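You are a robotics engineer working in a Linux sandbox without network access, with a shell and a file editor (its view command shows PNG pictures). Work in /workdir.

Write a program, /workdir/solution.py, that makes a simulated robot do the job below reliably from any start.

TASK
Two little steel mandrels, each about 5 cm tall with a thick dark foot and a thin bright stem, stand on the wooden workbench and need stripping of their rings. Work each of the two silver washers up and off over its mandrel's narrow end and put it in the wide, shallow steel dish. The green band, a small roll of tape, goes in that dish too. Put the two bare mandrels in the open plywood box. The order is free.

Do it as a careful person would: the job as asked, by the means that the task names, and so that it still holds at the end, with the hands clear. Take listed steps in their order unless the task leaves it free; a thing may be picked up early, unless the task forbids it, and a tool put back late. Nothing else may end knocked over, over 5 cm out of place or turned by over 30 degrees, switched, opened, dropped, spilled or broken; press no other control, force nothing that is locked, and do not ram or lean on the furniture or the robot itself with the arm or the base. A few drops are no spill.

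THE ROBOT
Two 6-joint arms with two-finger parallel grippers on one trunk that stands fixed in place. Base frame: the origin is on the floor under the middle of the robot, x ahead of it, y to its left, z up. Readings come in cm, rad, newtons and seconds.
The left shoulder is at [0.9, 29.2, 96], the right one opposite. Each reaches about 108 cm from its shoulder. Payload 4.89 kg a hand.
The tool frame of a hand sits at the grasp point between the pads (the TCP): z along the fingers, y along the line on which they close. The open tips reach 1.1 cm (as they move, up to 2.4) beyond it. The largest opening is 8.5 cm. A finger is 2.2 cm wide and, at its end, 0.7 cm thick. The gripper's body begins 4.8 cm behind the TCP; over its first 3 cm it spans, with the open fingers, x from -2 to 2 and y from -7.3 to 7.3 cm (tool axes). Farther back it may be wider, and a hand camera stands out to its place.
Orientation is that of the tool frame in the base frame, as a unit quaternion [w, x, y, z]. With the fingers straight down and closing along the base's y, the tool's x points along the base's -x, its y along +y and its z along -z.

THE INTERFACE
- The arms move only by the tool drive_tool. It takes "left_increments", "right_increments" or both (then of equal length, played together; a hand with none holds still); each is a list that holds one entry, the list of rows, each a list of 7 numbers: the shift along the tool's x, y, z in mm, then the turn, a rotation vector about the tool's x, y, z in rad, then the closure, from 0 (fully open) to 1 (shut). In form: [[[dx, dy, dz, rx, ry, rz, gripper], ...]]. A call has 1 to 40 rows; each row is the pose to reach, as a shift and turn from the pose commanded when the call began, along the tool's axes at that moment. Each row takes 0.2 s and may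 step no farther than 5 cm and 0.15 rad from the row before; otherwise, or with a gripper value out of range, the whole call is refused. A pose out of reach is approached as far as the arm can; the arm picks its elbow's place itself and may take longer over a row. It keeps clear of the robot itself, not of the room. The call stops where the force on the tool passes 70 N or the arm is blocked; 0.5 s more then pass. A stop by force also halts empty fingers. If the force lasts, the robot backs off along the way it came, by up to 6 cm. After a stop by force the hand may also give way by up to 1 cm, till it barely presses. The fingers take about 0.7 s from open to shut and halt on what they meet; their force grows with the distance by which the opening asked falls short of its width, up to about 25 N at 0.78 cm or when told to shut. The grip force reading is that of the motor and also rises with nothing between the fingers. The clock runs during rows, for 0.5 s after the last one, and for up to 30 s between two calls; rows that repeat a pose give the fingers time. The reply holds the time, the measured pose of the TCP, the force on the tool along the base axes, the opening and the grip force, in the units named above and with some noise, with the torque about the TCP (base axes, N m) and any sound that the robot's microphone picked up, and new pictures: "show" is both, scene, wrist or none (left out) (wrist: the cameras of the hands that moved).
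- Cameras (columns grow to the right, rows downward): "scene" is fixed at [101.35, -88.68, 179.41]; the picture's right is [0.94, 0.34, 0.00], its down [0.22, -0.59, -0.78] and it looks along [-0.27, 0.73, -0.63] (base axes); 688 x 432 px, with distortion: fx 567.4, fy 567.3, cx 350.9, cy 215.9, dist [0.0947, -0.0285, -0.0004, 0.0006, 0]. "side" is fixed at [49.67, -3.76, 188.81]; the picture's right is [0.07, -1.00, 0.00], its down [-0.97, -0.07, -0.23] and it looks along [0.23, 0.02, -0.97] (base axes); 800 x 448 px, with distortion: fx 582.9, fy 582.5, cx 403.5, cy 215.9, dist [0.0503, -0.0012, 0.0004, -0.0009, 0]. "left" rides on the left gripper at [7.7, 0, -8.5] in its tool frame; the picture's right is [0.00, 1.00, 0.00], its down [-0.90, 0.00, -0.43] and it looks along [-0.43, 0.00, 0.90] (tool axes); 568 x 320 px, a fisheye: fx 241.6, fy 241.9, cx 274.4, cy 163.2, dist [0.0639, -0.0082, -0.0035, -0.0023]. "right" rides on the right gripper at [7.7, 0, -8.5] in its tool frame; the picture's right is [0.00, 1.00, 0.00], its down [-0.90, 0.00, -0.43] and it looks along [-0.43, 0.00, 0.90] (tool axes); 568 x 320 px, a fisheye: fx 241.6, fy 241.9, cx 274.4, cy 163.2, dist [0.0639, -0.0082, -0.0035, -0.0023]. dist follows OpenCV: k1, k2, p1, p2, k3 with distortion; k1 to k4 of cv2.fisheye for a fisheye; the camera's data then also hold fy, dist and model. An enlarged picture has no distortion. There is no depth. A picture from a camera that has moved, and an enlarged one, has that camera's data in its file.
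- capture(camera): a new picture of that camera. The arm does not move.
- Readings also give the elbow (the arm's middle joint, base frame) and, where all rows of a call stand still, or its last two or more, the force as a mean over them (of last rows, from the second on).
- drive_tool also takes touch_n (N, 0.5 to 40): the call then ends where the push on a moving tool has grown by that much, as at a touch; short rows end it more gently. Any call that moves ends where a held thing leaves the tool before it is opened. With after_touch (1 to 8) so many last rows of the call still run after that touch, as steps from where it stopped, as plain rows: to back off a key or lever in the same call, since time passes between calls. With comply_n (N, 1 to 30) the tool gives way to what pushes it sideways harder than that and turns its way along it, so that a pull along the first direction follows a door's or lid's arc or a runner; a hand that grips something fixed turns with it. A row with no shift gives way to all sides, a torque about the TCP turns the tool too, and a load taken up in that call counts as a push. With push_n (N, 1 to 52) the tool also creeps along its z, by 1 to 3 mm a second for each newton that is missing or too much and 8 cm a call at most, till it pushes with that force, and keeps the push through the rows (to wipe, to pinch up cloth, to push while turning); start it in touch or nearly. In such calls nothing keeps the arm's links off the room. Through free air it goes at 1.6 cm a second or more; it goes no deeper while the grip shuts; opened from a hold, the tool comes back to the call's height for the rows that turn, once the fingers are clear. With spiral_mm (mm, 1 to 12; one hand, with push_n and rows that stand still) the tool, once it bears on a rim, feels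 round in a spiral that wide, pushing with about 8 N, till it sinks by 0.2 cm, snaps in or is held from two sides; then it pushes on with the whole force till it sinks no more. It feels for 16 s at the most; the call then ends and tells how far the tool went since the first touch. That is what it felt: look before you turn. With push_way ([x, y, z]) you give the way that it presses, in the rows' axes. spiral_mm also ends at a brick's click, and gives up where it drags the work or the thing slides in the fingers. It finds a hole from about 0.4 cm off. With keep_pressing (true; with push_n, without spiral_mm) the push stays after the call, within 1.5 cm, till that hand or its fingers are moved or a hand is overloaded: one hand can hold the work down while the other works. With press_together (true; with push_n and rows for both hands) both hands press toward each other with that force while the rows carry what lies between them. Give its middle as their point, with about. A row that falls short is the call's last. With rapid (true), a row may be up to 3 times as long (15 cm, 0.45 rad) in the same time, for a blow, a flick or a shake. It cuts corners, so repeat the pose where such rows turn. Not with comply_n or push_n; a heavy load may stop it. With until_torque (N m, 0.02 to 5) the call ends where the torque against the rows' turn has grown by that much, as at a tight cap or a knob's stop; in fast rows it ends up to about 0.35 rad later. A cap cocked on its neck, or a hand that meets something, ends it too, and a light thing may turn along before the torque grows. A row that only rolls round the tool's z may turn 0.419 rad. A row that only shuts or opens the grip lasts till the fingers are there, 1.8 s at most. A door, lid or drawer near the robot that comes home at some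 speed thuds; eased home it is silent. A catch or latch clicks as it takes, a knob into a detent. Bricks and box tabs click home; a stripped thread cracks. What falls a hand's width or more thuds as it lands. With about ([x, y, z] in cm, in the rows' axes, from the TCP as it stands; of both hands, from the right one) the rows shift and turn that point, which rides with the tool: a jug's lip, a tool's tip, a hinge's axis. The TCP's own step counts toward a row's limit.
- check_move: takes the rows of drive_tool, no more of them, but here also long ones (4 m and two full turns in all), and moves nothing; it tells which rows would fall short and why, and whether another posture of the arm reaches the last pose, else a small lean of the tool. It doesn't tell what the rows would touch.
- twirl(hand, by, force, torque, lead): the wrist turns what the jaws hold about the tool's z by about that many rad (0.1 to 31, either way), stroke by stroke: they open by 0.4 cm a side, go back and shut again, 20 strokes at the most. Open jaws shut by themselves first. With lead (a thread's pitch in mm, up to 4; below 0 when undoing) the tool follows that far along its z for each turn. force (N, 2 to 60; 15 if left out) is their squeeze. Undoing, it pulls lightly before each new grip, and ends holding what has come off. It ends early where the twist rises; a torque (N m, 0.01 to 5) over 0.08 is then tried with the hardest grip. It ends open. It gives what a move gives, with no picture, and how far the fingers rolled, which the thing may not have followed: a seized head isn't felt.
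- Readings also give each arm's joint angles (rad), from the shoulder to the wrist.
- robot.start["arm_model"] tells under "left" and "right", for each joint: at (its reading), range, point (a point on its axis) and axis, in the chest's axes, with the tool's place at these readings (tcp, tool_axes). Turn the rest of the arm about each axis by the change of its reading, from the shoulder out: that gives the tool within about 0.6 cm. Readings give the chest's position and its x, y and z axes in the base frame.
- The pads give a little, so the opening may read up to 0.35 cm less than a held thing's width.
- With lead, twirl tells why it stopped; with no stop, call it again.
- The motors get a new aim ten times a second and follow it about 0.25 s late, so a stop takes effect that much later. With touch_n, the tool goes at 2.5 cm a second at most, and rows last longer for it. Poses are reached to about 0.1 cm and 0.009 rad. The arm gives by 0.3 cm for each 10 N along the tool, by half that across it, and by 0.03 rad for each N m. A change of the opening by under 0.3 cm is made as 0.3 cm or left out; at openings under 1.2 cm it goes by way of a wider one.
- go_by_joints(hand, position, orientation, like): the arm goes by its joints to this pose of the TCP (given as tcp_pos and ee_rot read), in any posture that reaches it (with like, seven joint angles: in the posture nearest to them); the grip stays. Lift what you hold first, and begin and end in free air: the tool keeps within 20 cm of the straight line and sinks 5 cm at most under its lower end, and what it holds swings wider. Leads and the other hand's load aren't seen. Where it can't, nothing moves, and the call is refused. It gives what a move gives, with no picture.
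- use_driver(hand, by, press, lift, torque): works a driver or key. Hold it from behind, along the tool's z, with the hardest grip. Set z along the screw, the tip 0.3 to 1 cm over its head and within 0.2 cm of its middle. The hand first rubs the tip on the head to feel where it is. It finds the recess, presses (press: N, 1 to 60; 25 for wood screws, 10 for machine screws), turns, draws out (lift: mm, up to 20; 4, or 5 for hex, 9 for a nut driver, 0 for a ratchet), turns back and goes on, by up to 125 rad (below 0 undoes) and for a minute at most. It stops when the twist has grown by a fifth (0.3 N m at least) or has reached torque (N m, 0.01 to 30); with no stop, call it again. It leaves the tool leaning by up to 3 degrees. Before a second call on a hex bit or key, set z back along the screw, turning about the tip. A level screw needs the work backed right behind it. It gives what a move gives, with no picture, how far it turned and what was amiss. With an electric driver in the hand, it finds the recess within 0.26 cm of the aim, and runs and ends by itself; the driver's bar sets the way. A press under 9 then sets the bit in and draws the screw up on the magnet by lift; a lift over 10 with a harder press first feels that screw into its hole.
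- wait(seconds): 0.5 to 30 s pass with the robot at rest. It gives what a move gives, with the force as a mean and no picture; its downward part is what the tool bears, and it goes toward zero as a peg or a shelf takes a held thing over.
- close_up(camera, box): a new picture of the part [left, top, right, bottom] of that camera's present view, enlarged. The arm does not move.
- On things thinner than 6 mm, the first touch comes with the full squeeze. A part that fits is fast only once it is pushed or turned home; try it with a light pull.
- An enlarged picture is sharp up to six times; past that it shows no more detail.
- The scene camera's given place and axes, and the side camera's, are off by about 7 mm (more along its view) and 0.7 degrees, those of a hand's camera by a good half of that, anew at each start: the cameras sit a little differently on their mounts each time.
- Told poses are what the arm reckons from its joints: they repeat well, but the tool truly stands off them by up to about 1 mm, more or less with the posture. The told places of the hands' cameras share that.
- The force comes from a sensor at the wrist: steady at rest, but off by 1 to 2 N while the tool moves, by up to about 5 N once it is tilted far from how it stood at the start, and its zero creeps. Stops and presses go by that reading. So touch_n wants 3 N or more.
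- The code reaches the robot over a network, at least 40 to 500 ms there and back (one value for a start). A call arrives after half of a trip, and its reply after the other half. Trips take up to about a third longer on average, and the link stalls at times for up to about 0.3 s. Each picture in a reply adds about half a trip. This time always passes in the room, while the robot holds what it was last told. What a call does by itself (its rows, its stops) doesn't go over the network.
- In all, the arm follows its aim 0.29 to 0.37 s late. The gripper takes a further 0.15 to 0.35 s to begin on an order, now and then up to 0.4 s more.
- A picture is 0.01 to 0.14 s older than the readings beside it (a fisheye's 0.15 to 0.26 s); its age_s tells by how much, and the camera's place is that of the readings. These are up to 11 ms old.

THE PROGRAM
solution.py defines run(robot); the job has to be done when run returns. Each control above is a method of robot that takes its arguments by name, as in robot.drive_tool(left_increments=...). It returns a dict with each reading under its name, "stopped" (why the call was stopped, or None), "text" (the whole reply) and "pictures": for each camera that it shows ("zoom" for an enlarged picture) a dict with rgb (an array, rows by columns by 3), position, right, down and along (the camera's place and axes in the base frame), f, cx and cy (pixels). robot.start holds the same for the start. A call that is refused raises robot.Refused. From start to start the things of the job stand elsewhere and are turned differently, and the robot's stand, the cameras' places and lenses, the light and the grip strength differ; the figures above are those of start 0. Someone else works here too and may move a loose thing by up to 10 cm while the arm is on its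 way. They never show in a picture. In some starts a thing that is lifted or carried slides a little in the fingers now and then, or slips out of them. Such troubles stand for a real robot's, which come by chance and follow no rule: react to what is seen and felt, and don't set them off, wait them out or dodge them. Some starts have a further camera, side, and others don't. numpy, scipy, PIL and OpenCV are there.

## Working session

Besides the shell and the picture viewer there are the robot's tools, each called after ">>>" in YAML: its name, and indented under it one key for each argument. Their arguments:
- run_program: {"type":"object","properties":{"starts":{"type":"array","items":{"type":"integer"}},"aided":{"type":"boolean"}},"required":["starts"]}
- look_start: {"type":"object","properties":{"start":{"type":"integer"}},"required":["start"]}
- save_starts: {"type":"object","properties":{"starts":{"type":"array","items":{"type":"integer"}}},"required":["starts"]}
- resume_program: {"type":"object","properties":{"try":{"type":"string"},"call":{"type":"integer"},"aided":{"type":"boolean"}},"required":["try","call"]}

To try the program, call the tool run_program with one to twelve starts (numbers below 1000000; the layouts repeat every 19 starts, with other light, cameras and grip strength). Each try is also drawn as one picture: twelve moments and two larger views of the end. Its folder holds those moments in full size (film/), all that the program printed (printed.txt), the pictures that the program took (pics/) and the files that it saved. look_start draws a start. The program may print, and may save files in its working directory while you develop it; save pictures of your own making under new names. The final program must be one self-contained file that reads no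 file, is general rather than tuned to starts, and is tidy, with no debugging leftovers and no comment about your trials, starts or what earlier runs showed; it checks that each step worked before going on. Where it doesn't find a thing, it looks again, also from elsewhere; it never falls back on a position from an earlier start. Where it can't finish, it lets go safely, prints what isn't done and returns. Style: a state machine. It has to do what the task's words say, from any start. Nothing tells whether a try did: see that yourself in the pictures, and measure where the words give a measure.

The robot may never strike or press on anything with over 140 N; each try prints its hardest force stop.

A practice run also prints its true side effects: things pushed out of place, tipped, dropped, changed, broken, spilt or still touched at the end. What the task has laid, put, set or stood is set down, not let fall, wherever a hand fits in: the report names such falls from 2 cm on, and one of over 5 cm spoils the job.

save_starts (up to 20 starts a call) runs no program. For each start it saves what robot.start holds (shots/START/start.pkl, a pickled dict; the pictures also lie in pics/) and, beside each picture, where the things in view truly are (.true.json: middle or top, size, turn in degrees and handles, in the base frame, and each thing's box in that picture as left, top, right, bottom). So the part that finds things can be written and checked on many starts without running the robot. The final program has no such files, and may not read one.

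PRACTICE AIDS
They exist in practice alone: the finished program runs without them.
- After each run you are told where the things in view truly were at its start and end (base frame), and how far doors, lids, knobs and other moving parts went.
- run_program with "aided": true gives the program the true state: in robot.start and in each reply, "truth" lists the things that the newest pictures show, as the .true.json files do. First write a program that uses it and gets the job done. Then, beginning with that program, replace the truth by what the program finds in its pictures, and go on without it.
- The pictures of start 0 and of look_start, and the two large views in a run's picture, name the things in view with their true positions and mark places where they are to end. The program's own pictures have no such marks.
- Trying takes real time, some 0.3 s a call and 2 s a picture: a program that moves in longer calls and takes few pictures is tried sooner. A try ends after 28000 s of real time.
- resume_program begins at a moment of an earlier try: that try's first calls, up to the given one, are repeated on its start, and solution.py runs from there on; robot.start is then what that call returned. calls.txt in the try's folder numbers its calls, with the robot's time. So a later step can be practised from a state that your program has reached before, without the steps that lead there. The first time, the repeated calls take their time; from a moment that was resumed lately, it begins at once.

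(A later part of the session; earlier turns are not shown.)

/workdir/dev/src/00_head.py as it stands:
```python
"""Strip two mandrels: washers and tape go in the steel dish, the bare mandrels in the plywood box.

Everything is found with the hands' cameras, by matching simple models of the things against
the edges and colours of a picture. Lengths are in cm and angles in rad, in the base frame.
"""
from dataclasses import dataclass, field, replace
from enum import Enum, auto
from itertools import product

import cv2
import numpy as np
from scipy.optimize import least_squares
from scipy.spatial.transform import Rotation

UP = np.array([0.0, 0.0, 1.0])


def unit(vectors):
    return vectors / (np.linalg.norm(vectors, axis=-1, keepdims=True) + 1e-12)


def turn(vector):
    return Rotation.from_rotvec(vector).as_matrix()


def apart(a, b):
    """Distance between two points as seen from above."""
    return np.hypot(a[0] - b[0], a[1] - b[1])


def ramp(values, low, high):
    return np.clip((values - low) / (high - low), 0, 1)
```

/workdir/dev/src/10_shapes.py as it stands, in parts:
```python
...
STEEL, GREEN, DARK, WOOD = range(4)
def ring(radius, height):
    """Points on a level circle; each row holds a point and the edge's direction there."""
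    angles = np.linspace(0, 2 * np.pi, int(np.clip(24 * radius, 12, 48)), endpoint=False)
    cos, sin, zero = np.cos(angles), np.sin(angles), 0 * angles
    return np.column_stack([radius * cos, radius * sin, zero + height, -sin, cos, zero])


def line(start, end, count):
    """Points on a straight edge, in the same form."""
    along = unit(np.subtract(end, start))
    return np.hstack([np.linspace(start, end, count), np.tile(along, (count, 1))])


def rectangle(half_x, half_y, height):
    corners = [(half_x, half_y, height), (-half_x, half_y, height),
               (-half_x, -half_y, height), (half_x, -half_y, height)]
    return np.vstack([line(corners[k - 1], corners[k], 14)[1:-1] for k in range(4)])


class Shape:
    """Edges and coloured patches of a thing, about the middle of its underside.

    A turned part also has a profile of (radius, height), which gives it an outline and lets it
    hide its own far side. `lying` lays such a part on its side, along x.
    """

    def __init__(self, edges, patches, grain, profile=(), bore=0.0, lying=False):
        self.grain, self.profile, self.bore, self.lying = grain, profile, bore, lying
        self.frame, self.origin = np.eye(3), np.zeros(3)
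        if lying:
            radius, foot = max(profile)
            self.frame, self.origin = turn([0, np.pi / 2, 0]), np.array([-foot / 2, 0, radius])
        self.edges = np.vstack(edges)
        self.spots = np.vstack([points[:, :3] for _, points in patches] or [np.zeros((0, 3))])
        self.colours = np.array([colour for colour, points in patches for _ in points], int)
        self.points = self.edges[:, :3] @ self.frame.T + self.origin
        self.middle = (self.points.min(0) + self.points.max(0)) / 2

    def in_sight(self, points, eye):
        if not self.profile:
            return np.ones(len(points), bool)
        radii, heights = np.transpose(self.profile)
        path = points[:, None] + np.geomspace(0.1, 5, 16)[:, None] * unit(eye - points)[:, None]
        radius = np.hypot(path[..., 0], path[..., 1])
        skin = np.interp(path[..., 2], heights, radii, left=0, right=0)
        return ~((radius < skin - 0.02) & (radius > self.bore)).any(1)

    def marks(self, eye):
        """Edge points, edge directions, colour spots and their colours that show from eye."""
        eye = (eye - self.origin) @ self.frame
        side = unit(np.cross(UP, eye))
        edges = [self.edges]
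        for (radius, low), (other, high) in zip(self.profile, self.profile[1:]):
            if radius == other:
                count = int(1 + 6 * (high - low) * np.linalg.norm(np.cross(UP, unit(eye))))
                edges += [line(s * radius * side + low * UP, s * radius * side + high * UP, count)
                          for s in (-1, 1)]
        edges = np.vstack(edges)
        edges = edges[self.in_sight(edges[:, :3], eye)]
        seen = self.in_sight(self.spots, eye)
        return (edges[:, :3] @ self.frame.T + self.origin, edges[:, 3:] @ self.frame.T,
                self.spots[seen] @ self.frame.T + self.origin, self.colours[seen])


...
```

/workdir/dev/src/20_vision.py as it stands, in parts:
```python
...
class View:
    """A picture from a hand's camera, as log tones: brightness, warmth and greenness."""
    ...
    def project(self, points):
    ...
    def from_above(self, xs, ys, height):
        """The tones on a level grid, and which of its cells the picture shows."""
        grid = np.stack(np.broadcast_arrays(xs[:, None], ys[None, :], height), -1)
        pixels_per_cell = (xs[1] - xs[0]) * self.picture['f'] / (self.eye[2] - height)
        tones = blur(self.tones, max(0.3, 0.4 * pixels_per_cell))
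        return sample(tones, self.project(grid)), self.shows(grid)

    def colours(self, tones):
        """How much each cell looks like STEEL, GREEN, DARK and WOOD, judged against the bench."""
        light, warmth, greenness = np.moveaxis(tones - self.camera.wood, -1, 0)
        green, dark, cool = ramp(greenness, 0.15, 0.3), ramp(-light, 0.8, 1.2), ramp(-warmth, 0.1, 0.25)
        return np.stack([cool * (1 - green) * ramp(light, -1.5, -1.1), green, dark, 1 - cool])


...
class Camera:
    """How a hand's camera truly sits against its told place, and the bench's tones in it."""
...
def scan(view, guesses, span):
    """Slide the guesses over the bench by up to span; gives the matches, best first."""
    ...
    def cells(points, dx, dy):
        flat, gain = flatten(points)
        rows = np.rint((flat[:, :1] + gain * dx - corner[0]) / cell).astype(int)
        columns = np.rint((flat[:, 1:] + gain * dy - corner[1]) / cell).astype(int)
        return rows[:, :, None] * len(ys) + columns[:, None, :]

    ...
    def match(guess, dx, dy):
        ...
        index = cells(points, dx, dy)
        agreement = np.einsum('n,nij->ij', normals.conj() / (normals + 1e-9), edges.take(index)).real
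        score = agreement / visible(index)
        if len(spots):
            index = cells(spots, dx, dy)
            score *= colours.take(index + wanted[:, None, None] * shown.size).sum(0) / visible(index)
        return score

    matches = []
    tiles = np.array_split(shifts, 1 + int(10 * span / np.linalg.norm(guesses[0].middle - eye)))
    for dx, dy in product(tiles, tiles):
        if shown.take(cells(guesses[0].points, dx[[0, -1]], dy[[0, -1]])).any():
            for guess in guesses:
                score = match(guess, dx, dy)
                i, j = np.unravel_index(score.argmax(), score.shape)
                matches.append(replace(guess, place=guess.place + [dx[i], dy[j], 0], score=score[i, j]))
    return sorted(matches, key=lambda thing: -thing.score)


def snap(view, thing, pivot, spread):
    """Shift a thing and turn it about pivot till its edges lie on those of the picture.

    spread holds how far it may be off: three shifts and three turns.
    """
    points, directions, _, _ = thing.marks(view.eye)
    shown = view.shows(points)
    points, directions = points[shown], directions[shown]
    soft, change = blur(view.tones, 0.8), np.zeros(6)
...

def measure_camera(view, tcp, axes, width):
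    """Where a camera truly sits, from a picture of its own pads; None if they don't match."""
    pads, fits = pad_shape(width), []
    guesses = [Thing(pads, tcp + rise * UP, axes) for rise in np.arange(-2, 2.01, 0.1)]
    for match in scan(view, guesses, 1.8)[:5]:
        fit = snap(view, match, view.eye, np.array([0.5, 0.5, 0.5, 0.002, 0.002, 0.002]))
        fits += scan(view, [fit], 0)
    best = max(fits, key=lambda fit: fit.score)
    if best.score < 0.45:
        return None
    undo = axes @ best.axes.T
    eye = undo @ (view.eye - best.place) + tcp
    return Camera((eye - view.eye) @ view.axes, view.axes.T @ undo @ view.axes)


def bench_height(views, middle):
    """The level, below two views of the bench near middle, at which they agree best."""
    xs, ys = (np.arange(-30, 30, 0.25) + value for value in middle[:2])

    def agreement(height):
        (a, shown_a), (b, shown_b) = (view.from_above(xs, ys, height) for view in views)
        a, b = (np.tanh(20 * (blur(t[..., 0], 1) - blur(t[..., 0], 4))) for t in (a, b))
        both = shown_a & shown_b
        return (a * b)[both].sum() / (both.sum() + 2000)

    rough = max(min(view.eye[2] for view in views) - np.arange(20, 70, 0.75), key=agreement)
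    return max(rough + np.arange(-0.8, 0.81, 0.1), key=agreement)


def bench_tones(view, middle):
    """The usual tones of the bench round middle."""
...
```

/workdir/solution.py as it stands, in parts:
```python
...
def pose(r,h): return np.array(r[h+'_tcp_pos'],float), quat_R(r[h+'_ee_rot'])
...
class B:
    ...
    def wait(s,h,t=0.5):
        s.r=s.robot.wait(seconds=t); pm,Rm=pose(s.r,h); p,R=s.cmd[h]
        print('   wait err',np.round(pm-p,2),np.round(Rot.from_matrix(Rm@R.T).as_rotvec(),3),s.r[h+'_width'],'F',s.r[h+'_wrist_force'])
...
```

View /workdir/view/a.png

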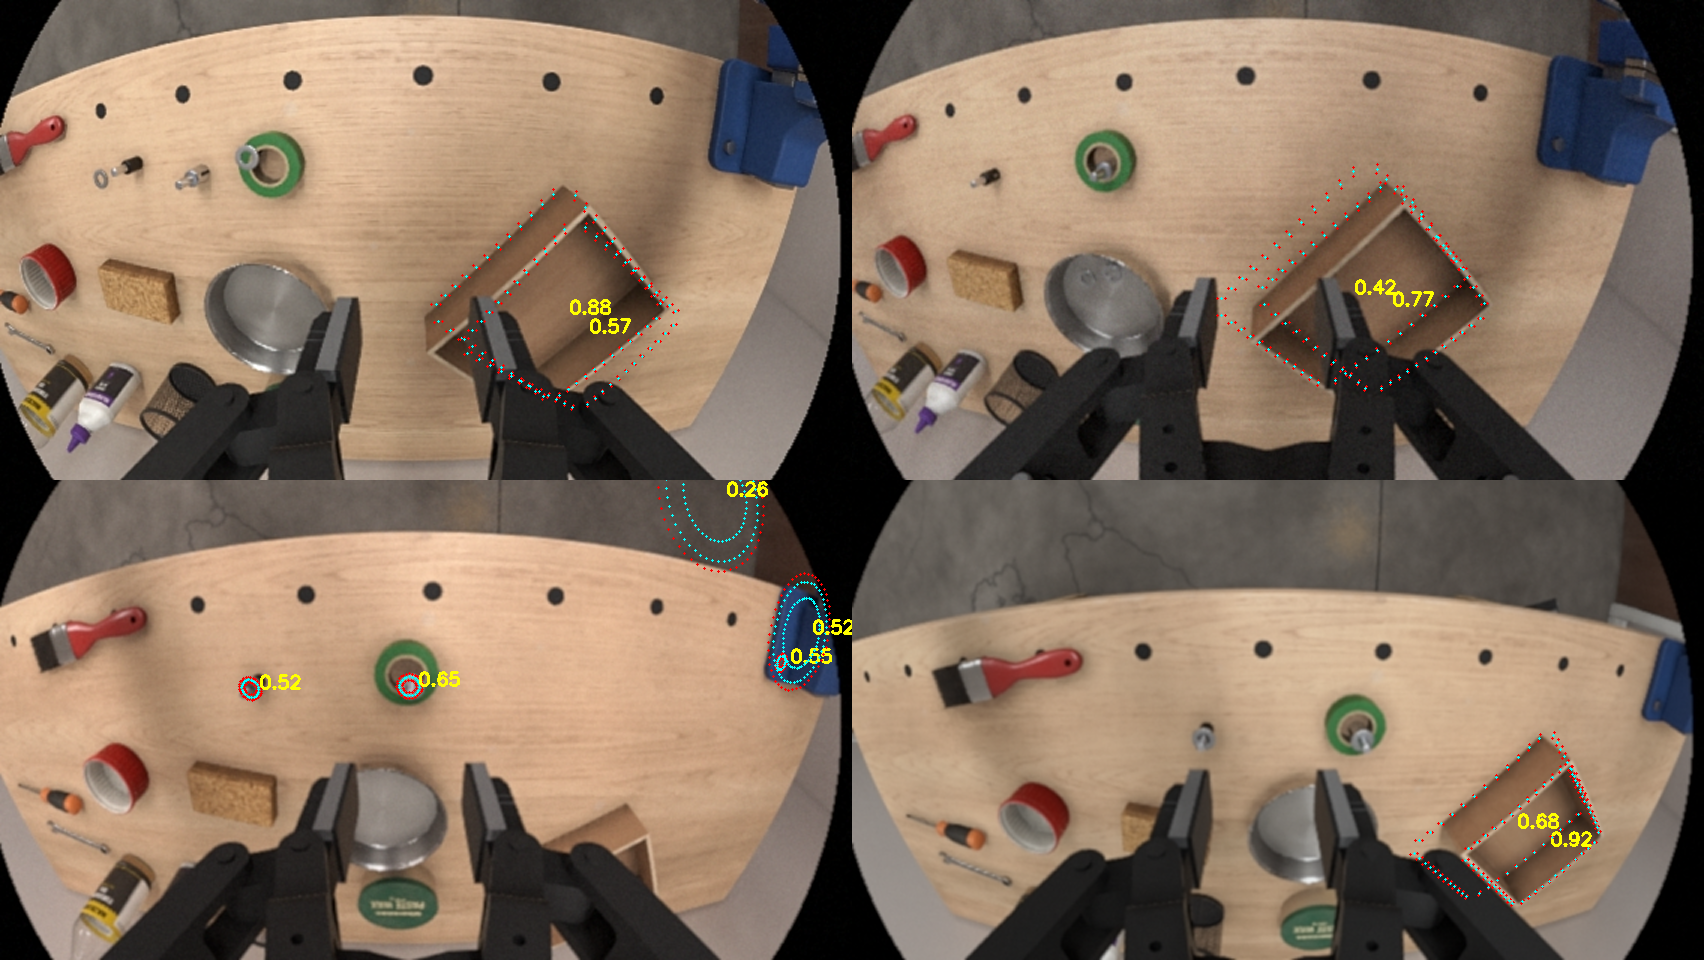

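```bash
cd /workdir; cut -c1-170 runs/005_start12/dbg.txt | head -24; python - <<'E'
import re,glob,numpy as np
np.set_printoptions(precision=3,suppress=True)
E=[];D=[]
for f in glob.glob('runs/00[45]*/dbg.txt'):
    prev=None
    for l in open(f):
        m=re.match(r'move (\w+) \[(.*?)\] err \[(.*?)\] \[(.*?)\]',l)
        if not m: continue
        p=np.array(m[2].split(),float); e=np.array(m[3].split()+m[4].split(),float)
        if 'force on' in l or 'left the tool' in l: prev=None; continue
        if prev is not None and prev[0]==m[1] and np.linalg.norm(p-prev[1])<6 and np.linalg.norm(p-prev[1])>1: E.append(e); D.append(e-prev[2])
        prev=(m[1],p,e)
E=np.array(E);D=np.array(D); print(len(E),'rms e',np.sqrt((E**2).mean(0)),'max',abs(E).max(0),'\nrms diff',np.sqrt((D**2).mean(0)),'max',abs(D).max(0))
E
```

```text
move left [ 50.  40. 118.] err [0.02 0.02 0.03] [ 0.002  0.002 -0.002] w 3.80 3.83 F [-0.3, -0.4, 0.0] 0.1  t 3.8 str 56.3 
move right [ 68.  -8. 114.] err [-0.01  0.07 -0.06] [-0.006  0.002 -0.002] w 3.80 3.8 F [-0.2, -0.8, 0.6] 0.0  t 7.1 str 73.0 
move right [72.   -3.   98.72] err [-0.07  0.05 -0.04] [ 0.    -0.002 -0.001] w 3.80 3.8 F [0.3, -0.4, 0.9] 0.0  t 10.8 str 70.9 
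move right [72.   -3.   95.22] err [-0.04  0.05 -0.03] [ 0.    -0.002 -0.001] w 3.80 3.8 F [-0.1, -0.1, 1.1] 0.0  t 13.6 str 69.7 
move right [72.   -3.   92.72] err [-0.06  0.03 -0.04] [ 0.    -0.002 -0.001] w 3.80 3.8 F [-0.6, -0.6, 1.3] 0.1  t 16.5 str 68.9 
move right [72.   -3.   92.72] err [-0.06  0.03 -0.03] [ 0.    -0.002 -0.001] w 1.40 2.36 F [0.0, -1.0, 1.3] 27.2  t 18.9 str 68.9 
move right [72.   -3.   95.72] err [-0.04  0.04 -0.01] [ 0.    -0.002 -0.001] w 1.40 2.36 F [-0.2, -0.2, -0.3] 27.3  t 21.8 str 69.8 
move right [ 72.    -3.   100.22] err [-0.08  0.04 -0.07] [ 0.    -0.002 -0.001] w 1.40 2.36 F [-0.1, -0.5, 0.0] 27.6  t 24.0 str 71.5 
move right [ 83.93  -8.15 100.22] err [-0.06 -0.   -0.06] [-0.     0.002  0.003] w 1.40 2.36 F [-0.3, -0.1, 0.4] 27.3  t 27.4 str 79.3 
move right [83.93 -8.15 93.12] err [-0.01  0.04  0.  ] [-0.     0.002  0.003] w 1.40 2.36 F [-0.3, 0.1, 0.8] 27.1  t 30.8 str 77.0 
move right [83.93 -8.15 90.72] err [-0.03  0.07  1.11] [-0.     0.002  0.003] w 1.40 2.36 F [0.0, -0.3, 1.8] 27.9 stopped in row 10 (right hand): the force on the tool ch
move right [83.9  -8.08 91.93] err [ 0.01 -0.02 -0.02] [0. 0. 0.] w 3.40 3.44 F [0.1, 0.5, 1.0] 0.0  t 35.4 str 76.7 
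move right [83.9  -8.08 99.93] err [ 0.02 -0.01  0.  ] [0. 0. 0.] w 3.40 3.44 F [-0.4, -0.6, -0.4] 0.1  t 38.3 str 79.2 
   MOVED washer0 [83.9 -8.1 90. ] [83.9 -8.1 89.5] tilt 0 held
move right [ 72.   -19.    98.32] err [-0.02  0.   -0.03] [ 0.004  0.002 -0.004] w 3.80 3.83 F [0.0, -0.1, 0.4] 0.0  t 41.3 str 64.4 
move right [ 72.   -19.    94.82] err [-0.05 -0.02 -0.04] [ 0.004  0.004 -0.002] w 3.80 3.83 F [0.0, -0.4, 0.6] 0.0  t 44.0 str 63.1 
move right [ 72.   -19.    92.32] err [-0.02  0.01 -0.02] [ 0.004  0.004 -0.002] w 3.80 3.83 F [-0.3, -0.5, 0.4] 0.1  t 46.9 str 62.2 
move right [ 72.   -19.    92.32] err [-0.02  0.   -0.02] [ 0.004  0.004 -0.002] w 1.40 2.36 F [0.0, -0.2, 0.8] 26.1  t 49.5 str 62.2 
move right [ 72.   -19.    95.32] err [-0.04  0.02 -0.09] [ 0.004  0.004 -0.002] w 1.40 2.36 F [0.4, -0.4, -0.4] 26.3  t 52.3 str 63.3 
move right [ 72.   -19.    99.82] err [ 0.01  0.02 -0.04] [ 0.004  0.004 -0.002] w 1.40 2.36 F [-0.4, -0.8, -0.4] 26.2  t 54.5 str 65.1 
move right [82.93 -4.69 99.82] err [-0.02 -0.02 -0.03] [ 0.002 -0.002 -0.003] w 1.40 2.36 F [-0.7, -0.2, 0.2] 26.5  t 58.4 str 79.6 
move right [82.93 -4.69 93.02] err [-0.   -0.03 -0.05] [ 0.002 -0.002 -0.003] w 1.40 2.36 F [0.1, 0.1, 0.3] 26.6  t 61.7 str 77.5 
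move right [82.93 -4.69 90.62] err [-0.01 -0.04  1.2 ] [ 0.002 -0.002 -0.003] w 1.40 2.36 F [0.3, 0.0, 1.7] 26.2 stopped in row 9 (right hand): the force on the tool chan
move right [82.92 -4.73 91.92] err [-0.03  0.04  0.02] [0. 0. 0.] w 3.40 3.44 F [-0.1, 0.2, 0.8] 0.1  t 66.1 str 77.1 
278 rms e [0.068 0.055 0.083 0.003 0.003 0.003] max [0.25  0.2   0.53  0.01  0.006 0.008] 
rms diff [0.025 0.022 0.05  0.    0.001 0.001] max [0.09  0.09  0.59  0.002 0.009 0.008]
```

```bash
cd /workdir; rm dev/src/05_hand.py; python - <<'E'
import re
p='dev/src/10_shapes.py'; s=open(p).read()
s=s[:s.index('class Shape:')]+'''class Shape:
    """Edges and coloured patches of a thing, about the middle of its underside.

    grain is how finely it is searched for, and yaws are the turns in which it looks different.
    """

    def __init__(self, edges, patches, grain, yaws=(0.0,), bulk=None):
        self.edges, self.grain, self.yaws = np.vstack(edges), grain, yaws
        self.spots = np.vstack([points[:, :3] for _, points in patches] or [np.zeros((0, 3))])
        self.colours = np.array([colour for colour, points in patches for _ in points], int)
        self.points = np.vstack(bulk or edges)[:, :3]

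    def solid(self, points):
        return np.zeros(points.shape[:-1], bool)

    def outline(self, eye):
        return self.edges

    def in_sight(self, points, eye):
        path = points[:, None] + np.geomspace(0.1, 5, 16)[:, None] * unit(eye - points)[:, None]
        return ~self.solid(path).any(1)

    def marks(self, eye):
        """Edge points, edge directions, colour spots and their colours that show from eye."""
        edges = self.outline(eye)
        edges, seen = edges[self.in_sight(edges[:, :3], eye)], self.in_sight(self.spots, eye)
        return edges[:, :3], edges[:, 3:], self.spots[seen], self.colours[seen]


class Turned(Shape):
    """A round part with a profile of (radius, height): it has flanks and hides its far side."""

    def __init__(self, profile, edges, patches, grain, bore=0.0):
        super().__init__(edges, patches, grain)
        self.profile, self.bore = profile, bore

    def solid(self, points):
        radii, heights = np.transpose(self.profile)
        radius = np.hypot(points[..., 0], points[..., 1])
        skin = np.interp(points[..., 2], heights, radii, left=0, right=0)
        return (self.bore < radius) & (radius < skin - 0.02)

    def outline(self, eye):
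        side, edges = np.cross(UP, unit(eye)), [self.edges]
        for (radius, low), (other, high) in zip(self.profile, self.profile[1:]):
            if radius == other:
                count = int(1 + 6 * (high - low) * np.linalg.norm(side))
                edges += [line(flank + low * UP, flank + high * UP, count)
                          for flank in (radius * unit(side), -radius * unit(side))]
        return np.vstack(edges)


class Lying(Turned):
    """A turned part on its side, with its axis along x."""
    LAID = turn([0, np.pi / 2, 0]).T

    def __init__(self, profile, edges, patches, grain):
        super().__init__(profile, edges, patches, grain)
        self.origin = np.array([-profile[-1][1] / 2, 0, max(profile)[0]])
        self.points = self.points @ self.LAID + self.origin
        self.yaws = np.arange(24) * np.pi / 12

    def marks(self, eye):
        edges, directions, spots, colours = super().marks(self.LAID @ (eye - self.origin))
        return (edges @ self.LAID + self.origin, directions @ self.LAID,
                spots @ self.LAID + self.origin, colours)


class Crate(Shape):
    """The box, whose walls hide the far edges of its underside."""

    def solid(self, points):
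        return (abs(points[..., :2]) < BOX_OUTSIDE - 0.02).all(-1) & (points[..., 2] < BOX_HEIGHT)


def mandrel_profile(radius):
    foot, top = 3 * radius, 5.5 * radius
    return [(radius - 0.1, 0), (radius, 0.15), (radius, foot - 0.3), (radius - 0.18, foot),
            (STEM_RADIUS, foot), (STEM_RADIUS, top - 0.18), (STEM_RADIUS - 0.11, top)]


def standing_mandrel(radius, colour):
    profile = mandrel_profile(radius)
    patches = [(STEEL, ring(0.15, 5.5 * radius)), (colour, ring(radius - 0.2, 3 * radius))]
    return Turned(profile, [ring(*profile[k]) for k in (1, 2, 4, 5, 6)], patches, 0.08)


def lying_mandrel(radius, colour):
    profile, foot, top = mandrel_profile(radius), 3 * radius, 5.5 * radius
    patches = [(colour, line((-radius, 0, 0.4), (-radius, 0, foot - 0.5), 8)),
               (STEEL, line((-STEM_RADIUS, 0, foot + 0.4), (-STEM_RADIUS, 0, top - 0.4), 8))]
    return Lying(profile, [ring(*profile[k]) for k in (0, 3, 6)], patches, 0.08)


def finger_pads(width):
    """The two pads as their own camera sees them, in the tool frame."""
    inner = width / 2 + 0.04
    seam, outer, tip = inner + 0.16, inner + 0.68, tip_reach(width) - 0.24
    root = tip - 3.49
    sides = [((1.1, seam, tip - 0.1), (1.1, seam, root + 0.1), 14),
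             ((1.1, outer, tip - 0.1), (1.1, outer, root + 0.1), 14),
             ((-1.12, inner, tip - 0.5), (-1.12, inner, root + 0.1), 14),
             ((1.1, inner + 0.1, tip), (1.1, outer - 0.05, tip), 10),
             ((1.1, seam + 0.05, root), (1.1, outer - 0.05, root), 10),
             ((-1.12, inner + 0.03, root), (-1.12, seam + 0.1, root), 6)]
    return Shape([line(np.multiply(a, [1, s, 1]), np.multiply(b, [1, s, 1]), count)
                  for a, b, count in sides for s in (-1, 1)], [], 0.04)


MANDREL_FEET, STEM_RADIUS = ((0.8, DARK), (0.9, STEEL)), 0.44
WASHER_RADIUS, WASHER_BORE, WASHER_HEIGHT = 1.2, 0.63, 0.26
TAPE_RADIUS, TAPE_CORE, TAPE_BORE, TAPE_HEIGHT = 3.12, 2.07, 1.74, 1.88
DISH_RADIUS, DISH_INSIDE, DISH_FLOOR, DISH_HEIGHT = 7.5, 6.1, 1.35, 4.1
BOX_OUTSIDE, BOX_INSIDE = np.array([10.5, 8.75]), np.array([9.9, 8.15])
BOX_FLOOR, BOX_HEIGHT = 0.5, 6.3

STANDING = [standing_mandrel(*foot) for foot in MANDREL_FEET]
LYING = [lying_mandrel(*foot) for foot in MANDREL_FEET]
WASHER = Shape([ring(WASHER_RADIUS, WASHER_HEIGHT), ring(WASHER_BORE, WASHER_HEIGHT)],
               [(STEEL, ring(0.92, WASHER_HEIGHT))], 0.08)
TAPE = Turned([(TAPE_RADIUS, 0), (TAPE_RADIUS, TAPE_HEIGHT)],
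              [ring(TAPE_RADIUS, 0)] + [ring(r, TAPE_HEIGHT) for r in (TAPE_RADIUS, TAPE_CORE, TAPE_BORE)],
              [(GREEN, ring(2.6, TAPE_HEIGHT))], 0.1, TAPE_BORE)
DISH = Shape([ring(DISH_RADIUS, DISH_HEIGHT)], [(STEEL, ring(r, DISH_HEIGHT)) for r in (4.5, 6.5)], 0.25,
             bulk=[ring(DISH_RADIUS, DISH_HEIGHT), ring(DISH_INSIDE + 0.4, DISH_FLOOR + 0.8)])
BOX = Crate([rectangle(*BOX_INSIDE, BOX_HEIGHT), rectangle(*BOX_OUTSIDE, BOX_HEIGHT), rectangle(*BOX_OUTSIDE, 0)],
            [(WOOD, rectangle(*BOX_INSIDE + 0.3, BOX_HEIGHT))], 0.3, np.arange(52) * np.pi / 52)


@dataclass(eq=False)
class Thing:
    """A shape at a place; score tells how well a picture bears that out, from 0 to 1."""
    shape: Shape
    place: np.ndarray
    axes: np.ndarray = field(default_factory=lambda: np.eye(3))
    score: float = 0.0

    @property
    def points(self):
        return self.shape.points @ self.axes.T + self.place

    @property
    def middle(self):
        return self.place + UP * (self.shape.points[:, 2].min() + self.shape.points[:, 2].max()) / 2

    def marks(self, eye):
        edges, directions, spots, colours = self.shape.marks((eye - self.place) @ self.axes)
        return (edges @ self.axes.T + self.place, directions @ self.axes.T,
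                spots @ self.axes.T + self.place, colours)


'''
s=s.replace("line(corners[k - 1], corners[k], 14)[1:-1]","line(corners[k - 1], corners[k], 16)[1:-1]")
open(p,'w').write(s)
p='dev/src/20_vision.py'; s=open(p).read()
s=s.replace("""        green, dark, cool = ramp(greenness, 0.15, 0.3), ramp(-light, 0.8, 1.2), ramp(-warmth, 0.1, 0.25)
        return np.stack([cool * (1 - green) * ramp(light, -1.5, -1.1), green, dark, 1 - cool])""","""        green, cool = ramp(greenness, 0.15, 0.3), ramp(-warmth, 0.1, 0.25)
        steel = cool * (1 - green) * ramp(warmth, -0.9, -0.7) * ramp(light, -1.5, -1.1)
        return np.stack([steel, green, ramp(-light, 0.8, 1.2), 1 - cool])""")
a=s.index("    matches = []\n"); b=s.index("def snap(")
s=s[:a]+'''    scores = np.zeros((len(guesses), len(shifts), len(shifts)), np.float32)
    tile_count = 1 + int(10 * span / np.linalg.norm(guesses[0].middle - eye))
    for rows, columns in product(np.array_split(np.arange(len(shifts)), tile_count), repeat=2):
        dx, dy = shifts[rows], shifts[columns]
        if shown.take(cells(guesses[0].points, dx[[0, -1]], dy[[0, -1]])).any():
            scores[:, rows[:, None], columns] = [match(guess, dx, dy) for guess in guesses]
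    best = scores.max(0)
    peaks = np.argwhere(best == maximum_filter(best, 1 + 2 * int(min(span, 1) / step)))
    matches = []
    for i, j in sorted(peaks, key=lambda peak: -best[tuple(peak)])[:20]:
        guess = guesses[scores[:, i, j].argmax()]
        matches.append(replace(guess, place=guess.place + [shifts[i], shifts[j], 0], score=best[i, j]))
    return matches


'''+s[b:]
s=s.replace("    for match in scan(view, guesses, 1.8)[:5]:\n","    for match in sorted((scan(view, [guess], 1.8)[0] for guess in guesses), key=lambda m: -m.score)[:4]:\n").replace("pad_shape","finger_pads")
open(p,'w').write(s)
p='dev/src/00_head.py'; s=open(p).read()
s=s.replace("from scipy.optimize","from scipy.ndimage import distance_transform_edt, maximum_filter\nfrom scipy.optimize"); open(p,'w').write(s)
E
cat > dev/src/30_arm.py <<'E'
# ---------------------------------------------------------------- the arms

FULL_OPENING, PAD_HALF_WIDTH = 8.5, 1.1
CAMERA_MOUNT = np.array([7.7, 0, -8.5])
TILTS = (0.0, 0.17, 0.35, 0.52)


class Setback(Exception):
    """A step didn't work: the arm was stopped, or the thing isn't in the fingers."""


def tip_reach(width):
    """How far the fingertips stand beyond the TCP at an opening."""
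    return np.sqrt(5.75 ** 2 - (width / 2 - 0.57) ** 2) - 3.3


def hand_axes(yaw, tilt):
    """Tool axes with the fingers down, their tips leaning by tilt toward the direction yaw."""
    return turn(yaw * UP) @ turn([0, -tilt, 0]) @ np.diag([-1.0, 1.0, -1.0])


def hand_gap(points, tcps, axes, opening):
    """For each TCP, the least gap from the gripper to the points; below 0 where it meets them."""
    tip, half = tip_reach(opening), opening / 2
    blocks = [((0, 0, tip - 1), (PAD_HALF_WIDTH, half + 0.75, 1)),
              ((0, 0, tip - 2.75), (1.4, half + 2, 0.75)),
              ((0, 0, tip - 5.5), (2, half + 3.2, 2)),
              ((0, 0, -6.3), (2, 7.3, 1.5)),
              ((0, 0, -12), (4.2, 7.3, 4.2)),
              (CAMERA_MOUNT, (2.2, 2.5, 2.2))]
    local = (points @ axes)[None] - (np.atleast_2d(tcps) @ axes)[:, None]
    return np.min([(abs(local - middle) - size).max(2).min(1) for middle, size in blocks], axis=0)


class Arm:
    """One arm with its gripper and camera."""

    def __init__(self, robot, side):
        self.robot, self.side, self.readings = robot, side, robot.start
        self.sign = 1 if side == 'left' else -1
        self.shoulder = np.array([6, 42 * self.sign, 96])
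        self.camera, self.opening = Camera(), FULL_OPENING
        self.held_width = None

    @property
    def tcp(self):
        return np.array(self.readings[self.side + '_tcp_pos'], float)

    @property
    def axes(self):
        return Rotation.from_quat(np.roll(self.readings[self.side + '_ee_rot'], -1)).as_matrix()

    @property
    def attitude(self):
        axes = self.axes
        return np.arctan2(-axes[0, 1], axes[1, 1]), np.arcsin(-axes[2, 0])

    @property
    def width(self):
        return self.readings[self.side + '_width']

    def heading(self, points):
        """The direction in which the arm lies when it reaches for the points."""
        x, y, _ = np.transpose(points - self.shoulder)
        return np.arctan2(y, x) + self.sign * np.arcsin(12.7 / np.hypot(x, y))

    def reaches(self, tcps, axes):
        wrist = tcps - 24.2 * axes[:, 2]
        heading = self.heading(wrist)
        across = np.transpose([-np.sin(heading), np.cos(heading), 0 * heading])
        forearm_end = wrist - 10 * unit(np.cross(axes[:, 2], across)) + 12.7 * self.sign * across
        return np.linalg.norm(forearm_end - self.shoulder, axis=-1) < 80.3

    def drive(self, rows, **options):
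        closure = 1 - self.opening / FULL_OPENING
        rows = [[float(value) for value in (*row, closure)] for row in rows]
        self.readings = self.robot.drive_tool(**{self.side + '_increments': [rows]}, **options)
        stopped = self.readings['stopped']
        if stopped and self.held_width:
            self.readings = self.robot.wait(seconds=0.7)
        if self.held_width and self.width < self.held_width - 0.4:
            self.held_width = None
            raise Setback('the thing slipped out of the fingers')
        return stopped

    def move(self, tcp, attitude=None, step=3.0, **options):
        """Go straight to a pose. With touch_n, tells whether a touch ended the move."""
        start, end = np.r_[self.tcp, self.attitude], np.r_[tcp, attitude or self.attitude]
        change = end - start
        count = 1 + int(max(np.linalg.norm(change[:3]) / step, np.linalg.norm(change[3:]) / 0.12))
        for leg in np.array_split(np.linspace(start, end, count + 1)[1:], 1 + count // 22):
            here, axes = self.tcp, self.axes
            rows = [(*10 * (pose[:3] - here) @ axes,
                     *Rotation.from_matrix(axes.T @ hand_axes(*pose[3:])).as_rotvec()) for pose in leg]
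            stopped = self.drive(rows + rows[-1:] * 2, **options)
            if stopped and 'touch_n' in options:
                return True
            if stopped or np.linalg.norm(self.tcp - leg[-1, :3]) > 1.5:
                raise Setback(stopped or 'the arm fell short')
        return False

    def set_fingers(self, opening):
        self.opening, self.held_width = float(np.clip(opening, 0, FULL_OPENING)), None
        self.drive([np.zeros(6)] * 5)

    def look(self):
        picture = self.robot.capture(camera=self.side)['pictures'][self.side]
        return View(picture, self.camera, (self.tcp, self.axes, self.width))

    def look_closely(self, view, points, margin):
        """An enlarged view of the points and a margin round them, unless they fill the view."""
        pixels = view.project(np.vstack([points + margin * way for way in np.r_[np.eye(3), -np.eye(3)]]))
        half = max(np.ptp(pixels, axis=0).max() / 2, 35)
        if half > 130:
            return view
        middle = np.clip((pixels.min(0) + pixels.max(0)) / 2, half, view.size - half)
        box = [int(value) for value in (*middle - half, *middle + half)]
        return View(self.robot.close_up(camera=self.side, box=box)['pictures']['zoom'], self.camera, view.hand)


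E
cat > dev/src/40_plan.py <<'E'
# ---------------------------------------------------------------- what is known of the bench

@dataclass(eq=False)
class Kind:
    """A sort of thing. Parts have a container, and in it slots: (away from the arm, to its left)."""
    name: str
    count: int
    shapes: list
    least_score: float
    levels: tuple = (0.0,)
    container: 'Kind' = None
    slots: tuple = ()


DISHES = Kind('steel dish', 1, [DISH], 0.45)
BOXES = Kind('plywood box', 1, [BOX], 0.6)
WASHERS = Kind('washer', 2, [WASHER], 0.45, (0.0, TAPE_HEIGHT, 2.55), DISHES, ((-3.3, -2.3), (-3.3, 2.3)))
TAPES = Kind('roll of tape', 1, [TAPE], 0.45, container=DISHES, slots=((1.6, 0),))
MANDRELS = Kind('mandrel', 2, STANDING + LYING, 0.45, container=BOXES, slots=((-1.5, 2.5), (-1.5, -2.5)))
PARTS = (WASHERS, TAPES, MANDRELS)


def floor_margin(container, points):
    """How far the points lie inside the edge of a container's floor."""
    local = ((points - container.place) @ container.axes)[..., :2]
    if container.shape is DISH:
        return DISH_INSIDE - np.linalg.norm(local, axis=-1)
    return (BOX_INSIDE - abs(local)).min(-1)


def floor_height(container):
    return container.place[2] + (DISH_FLOOR if container.shape is DISH else BOX_FLOOR)


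class Bench:
    """The bench's height and the things that have been seen on it."""

    def __init__(self, height):
        self.height = height
        self.things = {kind: [] for kind in (DISHES, BOXES, *PARTS)}

    def containers(self):
        return self.things[DISHES] + self.things[BOXES]

    def others(self, thing):
        return [other for things in self.things.values() for other in things if other is not thing]

    def forget(self, thing):
        for kind, things in self.things.items():
            self.things[kind] = [other for other in things if other is not thing]

    def stowed(self, kind):
        return [thing for container in self.things[kind.container] for thing in self.things[kind]
                if floor_margin(container, thing.place) > 0]

    def loose(self, kind):
        return [thing for thing in self.things[kind] if thing not in self.stowed(kind)]

    def ground(self, point):
        """The height of what a thing at this point rests on."""
        return max([floor_height(container) for container in self.containers()
                    if floor_margin(container, point) > 0], default=self.height)

    def guesses(self, kind, eye, point):
        """Each way in which a thing of this kind may stand on the line from eye through point."""
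        guesses = []
        for shape, level in product(kind.shapes, kind.levels):
            rise, place = Thing(shape, np.zeros(3)).middle[2], point
            for _ in range(2):
                base = (self.ground(place) if kind.container else self.height) + level
                place = eye + (point - eye) * (base + rise - eye[2]) / (point[2] - eye[2]) - rise * UP
            guesses += [Thing(shape, place, turn(yaw * UP)) for yaw in shape.yaws]
        return guesses

    def find(self, arm, view, kind, point, span, count=1):
        """Note up to count things of a kind, not known yet, within span of point; gives them."""
        def is_new(thing):
            return all(apart(thing.middle, other.middle) > 1.5 for other in self.things[kind])

        found = []
        matches = scan(view, self.guesses(kind, view.eye, point), span)
        for match in [m for m in matches if is_new(m) and m.score > 0.5 * kind.least_score][:count + 3]:
            close = arm.look_closely(view, match.points, 1.5)
            guess = scan(close, self.guesses(kind, close.eye, match.middle), 1.5)[0]
            fit = snap(close, guess, guess.middle, np.array([1, 1, 0.4, 0.01, 0.01, 0.2]))
            thing = scan(close, [fit], 0)[0]
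            if thing.score > kind.least_score and is_new(thing):
                self.things[kind].append(thing)
                found.append(thing)
            if len(found) == count:
                break
        return found

    def bare_spots(self, view, middle):
        """Places in a view with bare wood all round them."""
        xs, ys = (np.arange(-30, 30, 0.5) + value for value in middle[:2])
        tones, shown = view.from_above(xs, ys, self.height)
        colours = view.colours(tones)
        room = 0.5 * distance_transform_edt(shown & (colours[WOOD] > 0.5) & (colours[DARK] < 0.5))
        spots = np.array([(xs[i], ys[j], self.height) for i, j in 3 * np.argwhere(room[::3, ::3] > 4)])
        return np.array([spot for spot in spots if self.ground(spot) == self.height]).reshape(-1, 3)


# ---------------------------------------------------------------- where to put the hand

HOVER, HIGHEST_CARRY, OPEN_BY = 8.5, 10.8, 1.4


@dataclass
class Grip:
    """A way to hold a shape.

    point goes between the pads, and the fingertips go down to the height low, both in the shape's
    frame. sway is how far the thing may lean when set down. yaw, if any, ties the hand to the shape.
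    """
    width: float
    point: tuple
    low: float
    sway: float
    yaw: float = None


GRIPS = {WASHER: [Grip(2 * WASHER_RADIUS, (0, 0, WASHER_HEIGHT / 2), -0.4, 0.6)],
         TAPE: [Grip(2 * TAPE_RADIUS, (0, 0, 1.2), 0.4, 0.2)]}
for (foot_radius, _), standing, lying in zip(MANDREL_FEET, STANDING, LYING):
    GRIPS[standing] = [Grip(2 * STEM_RADIUS, (0, 0, 3 * foot_radius + 1.1), 3 * foot_radius + 0.35, 0.0)]
    GRIPS[lying] = [Grip(2 * foot_radius, (-foot_radius, 0, foot_radius), 0.15, 0.6, 0.0),
                    Grip(5.5 * foot_radius, (0, 0, foot_radius), 0.15, 0.6, np.pi / 2)]


@dataclass
class Hold:
    """A hand on a thing."""
    arm: Arm
    thing: Thing
    grip: Grip
    attitude: tuple

    def __post_init__(self):
        grip, tilt = self.grip, self.attitude[1]
        toward_low_corner = 2 * tilt * PAD_HALF_WIDTH / 2.2
        dip = (PAD_HALF_WIDTH - toward_low_corner) * np.sin(tilt)
        depth = (grip.point[2] - grip.low - dip) / np.cos(tilt)
        self.axes, self.opening = hand_axes(*self.attitude), grip.width + OPEN_BY
        self.tcp = (self.thing.place + self.thing.axes @ grip.point
                    + self.axes @ [-toward_low_corner, 0, depth - tip_reach(grip.width)])

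    def load(self, axes):
        """The held thing's points and the fingertips' low corner, from the TCP, with other axes."""
        points = (self.thing.points - self.tcp) @ self.axes @ axes.T
        return points, axes @ [PAD_HALF_WIDTH, 0, tip_reach(self.grip.width)]

    def raised(self, tcp, axes, height):
        """The TCP over tcp that has the fingertips at a height."""
        return tcp * [1, 1, 0] + UP * (height - self.load(axes)[1][2])


def crowding(gaps, wanted):
    """The cost of gaps that are smaller than wanted."""
    return np.maximum(0, wanted - gaps) + 5 * np.maximum(0, 0.2 - gaps)


def hand_crowding(obstacles, tcps, axes, opening):
    """The cost of bringing the hand straight down among things."""
    columns = [np.vstack([thing.points[::2] - drop * UP for drop in (0, 1.5, 3, 4.5)]) for thing in obstacles]
    return sum((crowding(hand_gap(points, tcps, axes, opening), 1.2) for points in columns),
               np.zeros(len(np.atleast_2d(tcps))))


def plan_set_down(bench, hold, spots, wish):
    """The best of the spots for a held thing, as (cost, spot, TCP, attitude); None if out of reach."""
    arm, plans = hold.arm, []
    obstacles = [other for other in bench.others(hold.thing) if apart(other.place, wish) < 35]
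    tilts = [tilt for tilt in TILTS if abs(tilt - hold.attitude[1]) <= hold.grip.sway]
    for tilt, swing in product(tilts if len(spots) else (), (0, -0.6, 0.6, -1.2, 1.2)):
        attitude = arm.heading(wish) + swing, tilt
        axes = hand_axes(*attitude)
        points, corner = hold.load(axes)
        middle = (points.min(0) + points.max(0)) / 2
        tcps = spots - [*middle[:2], min(points[:, 2].min(), corner[2])]
        within = arm.reaches(hold.raised(tcps, axes, bench.height + HIGHEST_CARRY), axes)
        if not within.any():
            continue
        places, tcps = spots[within], tcps[within]
        radius = np.linalg.norm((points - middle)[:, :2], axis=1).max()
        costs = (0.2 * np.linalg.norm((places - wish)[:, :2], axis=1) + 0.3 * abs(swing)
                 + abs(tilt - hold.attitude[1]) + hand_crowding(obstacles, tcps, axes, hold.opening))
        for other in obstacles:
            gaps = np.linalg.norm((places[:, None] - other.points)[..., :2], axis=2).min(1)
            costs += crowding(gaps - radius, 1.0)
        best = costs.argmin()
        plans.append((costs[best], places[best], tcps[best], attitude))
    return min(plans, key=lambda plan: plan[0], default=None)


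def plan_stowing(bench, kind, hold, shunned=()):
    """Where in its container to set a held thing down, away from the shunned spots."""
    container = bench.things[kind.container][0]
    slot = kind.slots[len(bench.stowed(kind)) % kind.count]
    wish = container.place + turn(hold.arm.heading(container.place) * UP) @ [*slot, 0]
    steps = np.arange(-8, 9) * (0.7 if container.shape is DISH else 1.2)
    spots = np.array([(wish[0] + x, wish[1] + y, floor_height(container)) for x, y in product(steps, steps)])
    spots = [spot for spot in spots[floor_margin(container, spots) > 1.5]
             if all(apart(spot, other) > 2 for other in shunned)]
    return plan_set_down(bench, hold, np.array(spots), wish)


def plan_hold(bench, arms, kind, thing, failures):
    """The best hold on a thing, by an arm that can also stow it if there is one; else None."""
    obstacles = [other for other in bench.others(thing) if apart(other.place, thing.place) < 30
                 and not (other.shape in STANDING and apart(other.place, thing.place) < TAPE_BORE)]
    plans = []
    for arm, grip, tilt in product(arms, GRIPS[thing.shape], TILTS):
        heading, swings = arm.heading(thing.place), np.arange(-1.5, 1.6, 0.25)
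        if grip.yaw is not None:
            yaw = np.arctan2(thing.axes[1, 0], thing.axes[0, 0]) + grip.yaw
            swings = [(yaw - heading + np.pi / 2) % np.pi - np.pi / 2]
        options = []
        for swing in swings:
            hold = Hold(arm, thing, grip, (heading + swing, tilt))
            if arm.reaches(hold.raised(hold.tcp, hold.axes, bench.height + HIGHEST_CARRY), hold.axes):
                repeats = sum(apart(old.tcp, hold.tcp) < 2 and abs(np.sin(old.attitude[0] - hold.attitude[0])) < 0.6
                              for old in failures)
                options.append((2 * tilt + 0.2 * abs(swing) + 2 * repeats + (grip.yaw or 0)
                                + hand_crowding(obstacles, hold.tcp, hold.axes, hold.opening)[0], hold))
        if options:
            cost, hold = min(options, key=lambda option: option[0])
            stowing = plan_stowing(bench, kind, hold)
            plans.append((cost + min(stowing[0] if stowing else np.inf, 8), hold))
    return min(plans, key=lambda plan: plan[0], default=(None, None))[1]


def plan_viewpoint(arms, point, height):
    """Arm, TCP and attitude for the steepest free view of a point from a height over it."""
    for tilt, arm in product((*TILTS, 0.7), arms):
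        attitude = arm.heading(point), tilt
        axes = hand_axes(*attitude)
        sight = hand_axes(attitude[0], tilt + 0.2)[:, 2]
        tcp = point + sight * height / sight[2] - axes @ CAMERA_MOUNT
        if arm.reaches(tcp, axes):
            return arm, tcp, attitude
    return None


E
cat > dev/src/50_job.py <<'E'
# ---------------------------------------------------------------- the job

LOOKOUTS = ((75, -10), (92, -6), (78, 22), (100, 24), (75, -30))
TRIES_PER_PART, MOST_STEPS = 7, 250


class State(Enum):
    CALIBRATE = auto()
    CHOOSE = auto()
    SEARCH = auto()
    APPROACH = auto()
    GRASP = auto()
    LIFT = auto()
    CARRY = auto()
    SET_ASIDE = auto()
    LOWER = auto()
    RELEASE = auto()
    CHECK = auto()
    RECOVER = auto()
    INSPECT = auto()
    FINISH = auto()


class Job:
    """The state machine: each state is the method of that name, and gives the next state."""

    def __init__(self, robot):
        self.arms = [Arm(robot, 'right'), Arm(robot, 'left')]
        self.arm = self.bench = None
        self.high = min(arm.tcp[2] for arm in self.arms)
        self.kind = self.target = self.hold = self.landing = self.last_seen = None
        self.failures, self.shunned = [], []
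        self.tries = {kind: TRIES_PER_PART * kind.count for kind in PARTS}
        self.inspected = False

    def run(self):
        state = State.CALIBRATE
        for _ in range(MOST_STEPS):
            if state is State.FINISH:
                break
            try:
                state = getattr(self, state.name.lower())()
            except (Setback, self.arms[0].robot.Refused) as setback:
                print(f'{state.name.lower()}: {setback}')
                state = State.RECOVER if self.bench else State.FINISH
        self.finish()

    def take_turn(self, arm):
        """Let one arm work, with the other out of its way."""
        if self.arm not in (None, arm):
            self.park(self.arm)
        self.arm = arm

    def park(self, arm):
        arm.move([52, 40 * arm.sign, self.high], (0, 0))

    def view_from_above(self, point, height, arms=None):
        """Look down on a point of the bench; None where no arm can."""
        nearest_first = sorted(self.arms, key=lambda arm: apart(arm.shoulder, point) - 10 * (arm is self.arm))
        viewpoint = plan_viewpoint(arms or nearest_first, np.r_[point[:2], self.bench.height], height)
        if viewpoint is None:
            return None
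        self.take_turn(viewpoint[0])
        self.arm.move(*viewpoint[1:])
        return self.arm.look()

    def find(self, view, kind, point, span, count=1):
        return self.bench.find(self.arm, view, kind, point, span, count)

    def follow(self, kind, view):
        """Find a container again and move what is known to be in it along; tells how far it went."""
        old = self.bench.things[kind].pop()
        found = self.find(view, kind, old.middle, 1) or self.find(view, kind, old.middle, 14)
        if not found:
            self.bench.things[kind].append(old)
            return None
        shift = (found[0].place - old.place) * [1, 1, 0]
        for thing in self.bench.others(found[0]):
            if np.linalg.norm(shift) > 1 and floor_margin(old, thing.place) > 0:
                thing.place = thing.place + shift
        return np.linalg.norm(shift)

    def calibrate(self):
        """Learn how each camera truly sits, and the bench's height and colour."""
        views = {}
        for arm in reversed(self.arms):
            self.take_turn(arm)
            arm.set_fingers(3.8)
            for x in (66, 72, 60):
                arm.move([x, 14 * arm.sign, self.high], (0, 0))
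                pads = Thing(finger_pads(arm.width), arm.tcp, arm.axes)
                close = arm.look_closely(arm.look(), pads.points, 1.3)
                camera = measure_camera(close, pads)
                if camera:
                    break
            else:
                raise Setback(f'the {arm.side} camera does not show its fingers')
            arm.camera = camera
            views[arm] = arm.look()
        middle = np.array([72.0, 0.0, 0.0])
        middle[2] = bench_height(views.values(), middle)
        for arm, view in views.items():
            arm.camera.wood = bench_tones(view, middle)
        self.bench, self.high = Bench(middle[2]), middle[2] + 30
        return State.CHOOSE

    def choose(self):
        """Take the next part: washers first, then the tape, then the mandrels that they leave bare."""
        bench = self.bench
        for kind in PARTS:
            if len(bench.stowed(kind)) < kind.count and self.tries[kind] > 0:
                self.kind = kind
                self.tries[kind] -= 1
                if not (bench.things[kind.container] and bench.loose(kind)):
                    return State.SEARCH
                container = bench.things[kind.container][0]
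                self.target = min(bench.loose(kind), key=lambda thing: apart(thing.place, container.place))
                return State.APPROACH
        return State.FINISH if self.inspected else State.INSPECT

    def search(self):
        """Look for all that is missing: where it was last seen, then from one lookout after another."""
        def missing():
            kinds = (DISHES, BOXES, WASHERS, TAPES) + (MANDRELS,) * (self.kind is MANDRELS)
            return {kind: kind.count - len(self.bench.things[kind]) for kind in kinds
                    if len(self.bench.things[kind]) < kind.count and (kind is self.kind or self.tries.get(kind, 1))}

        sights = [(point, 38, 28) for point in LOOKOUTS]
        if self.last_seen is not None:
            sights.insert(0, (self.last_seen, 28, 15))
        for point, height, span in sights:
            view = self.view_from_above(point, height)
            for kind, count in missing().items() if view else ():
                self.find(view, kind, np.r_[point[:2], self.bench.height + 2], span, count)
            if not missing():
                break
        else:
            self.tries[self.kind] -= 2
        self.last_seen = None
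        return State.CHOOSE

    def approach(self):
        """Hover over the part and look again, till it is where the hand is aimed."""
        bench, kind = self.bench, self.kind
        self.hold = plan_hold(bench, self.arms, kind, self.target, self.failures)
        if self.hold is None:
            raise Setback(f'no hand reaches the {kind.name}')
        self.take_turn(self.hold.arm)
        self.arm.opening = self.hold.opening
        self.hover()
        bench.forget(self.target)
        self.last_seen = self.target.place
        found = self.find(self.arm.look(), kind, self.target.middle, 3)
        if not found:
            return State.SEARCH
        aimed, self.target = self.target, found[0]
        if apart(self.target.middle, aimed.middle) > 1.5 or self.target in bench.stowed(kind):
            return State.CHOOSE
        self.hold = plan_hold(bench, self.arms, kind, self.target, self.failures)
        return State.GRASP if self.hold and self.hold.arm is self.arm else State.CHOOSE

    def hover(self):
        hold = self.hold
        self.arm.move(hold.raised(hold.tcp, hold.axes, self.bench.height + HOVER), hold.attitude)

    def grasp(self):
        """Come straight down round the part, feeling for anything in the way, and close on it."""
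        arm, hold, grip = self.arm, self.hold, self.hold.grip
        arm.opening = hold.opening
        self.hover()
        self.failures.append(hold)
        if (arm.move(hold.tcp + 0.8 * UP, hold.attitude, 0.5, touch_n=5)
                or arm.move(hold.tcp, hold.attitude, 0.15, touch_n=4)):
            closing_dip = tip_reach(grip.width) - tip_reach(hold.opening)
            if arm.tcp[2] + closing_dip - hold.tcp[2] > grip.point[2] - grip.low + 0.35:
                raise Setback('the fingers met something on the way down')
            arm.move(arm.tcp + closing_dip * UP)
        arm.set_fingers(grip.width - 1)
        if abs(arm.width - grip.width) > 0.6:
            raise Setback(f'the fingers did not close on the {self.kind.name}')
        arm.held_width = arm.width
        self.failures.pop()
        return State.LIFT

    def lift(self):
        """Take the part slowly up; a ring goes centred over the mandrel that it sits on."""
        arm, bench, thing = self.arm, self.bench, self.target
        bench.forget(thing)
        if self.kind is WASHERS and thing.place[2] > bench.ground(thing.place) + TAPE_HEIGHT + 0.25:
            shape = STANDING[int(thing.place[2] > bench.height + 2.55)]
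            bench.things[MANDRELS].append(Thing(shape, np.r_[thing.place[:2], bench.height]))
        for mandrel in bench.things[MANDRELS]:
            if self.kind is TAPES and apart(mandrel.place, thing.place) < TAPE_BORE:
                arm.move(arm.tcp + 0.4 * UP, step=0.2)
                arm.move(arm.tcp + (mandrel.place - thing.place) * [1, 1, 0], step=0.2)
        if arm.move(arm.tcp + 3 * UP, step=0.4, touch_n=12):
            raise Setback(f'the {self.kind.name} is caught')
        self.shunned = []
        return State.CARRY

    def carry_to(self, landing):
        """Take the load to above a landing, just over all that stands along the way."""
        arm, (_, _, tcp, attitude) = self.arm, landing
        way = np.linspace(arm.tcp, tcp, 20)[:, None, :2]
        tops = [thing.points[:, 2].max() for thing in self.bench.others(None)
                if np.linalg.norm(thing.points[:, :2] - way, axis=2).min() < 7]
        clear = max([self.bench.height + DISH_HEIGHT, *tops]) + 1.3
        loads = [np.vstack(self.hold.load(axes)) for axes in (arm.axes, hand_axes(*attitude))]
        height = clear - np.vstack(loads)[:, 2].min()
        if arm.tcp[2] < height - 0.2:
            arm.move([*arm.tcp[:2], height], step=0.8)
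        arm.move([*tcp[:2], height], attitude, 2.0)
        self.landing = landing

    def carry(self):
        """Bring the part over its container, and see that the container is still there."""
        container = self.kind.container
        for _ in range(3):
            landing = plan_stowing(self.bench, self.kind, self.hold, self.shunned)
            if landing is None or landing[0] > 8:
                break
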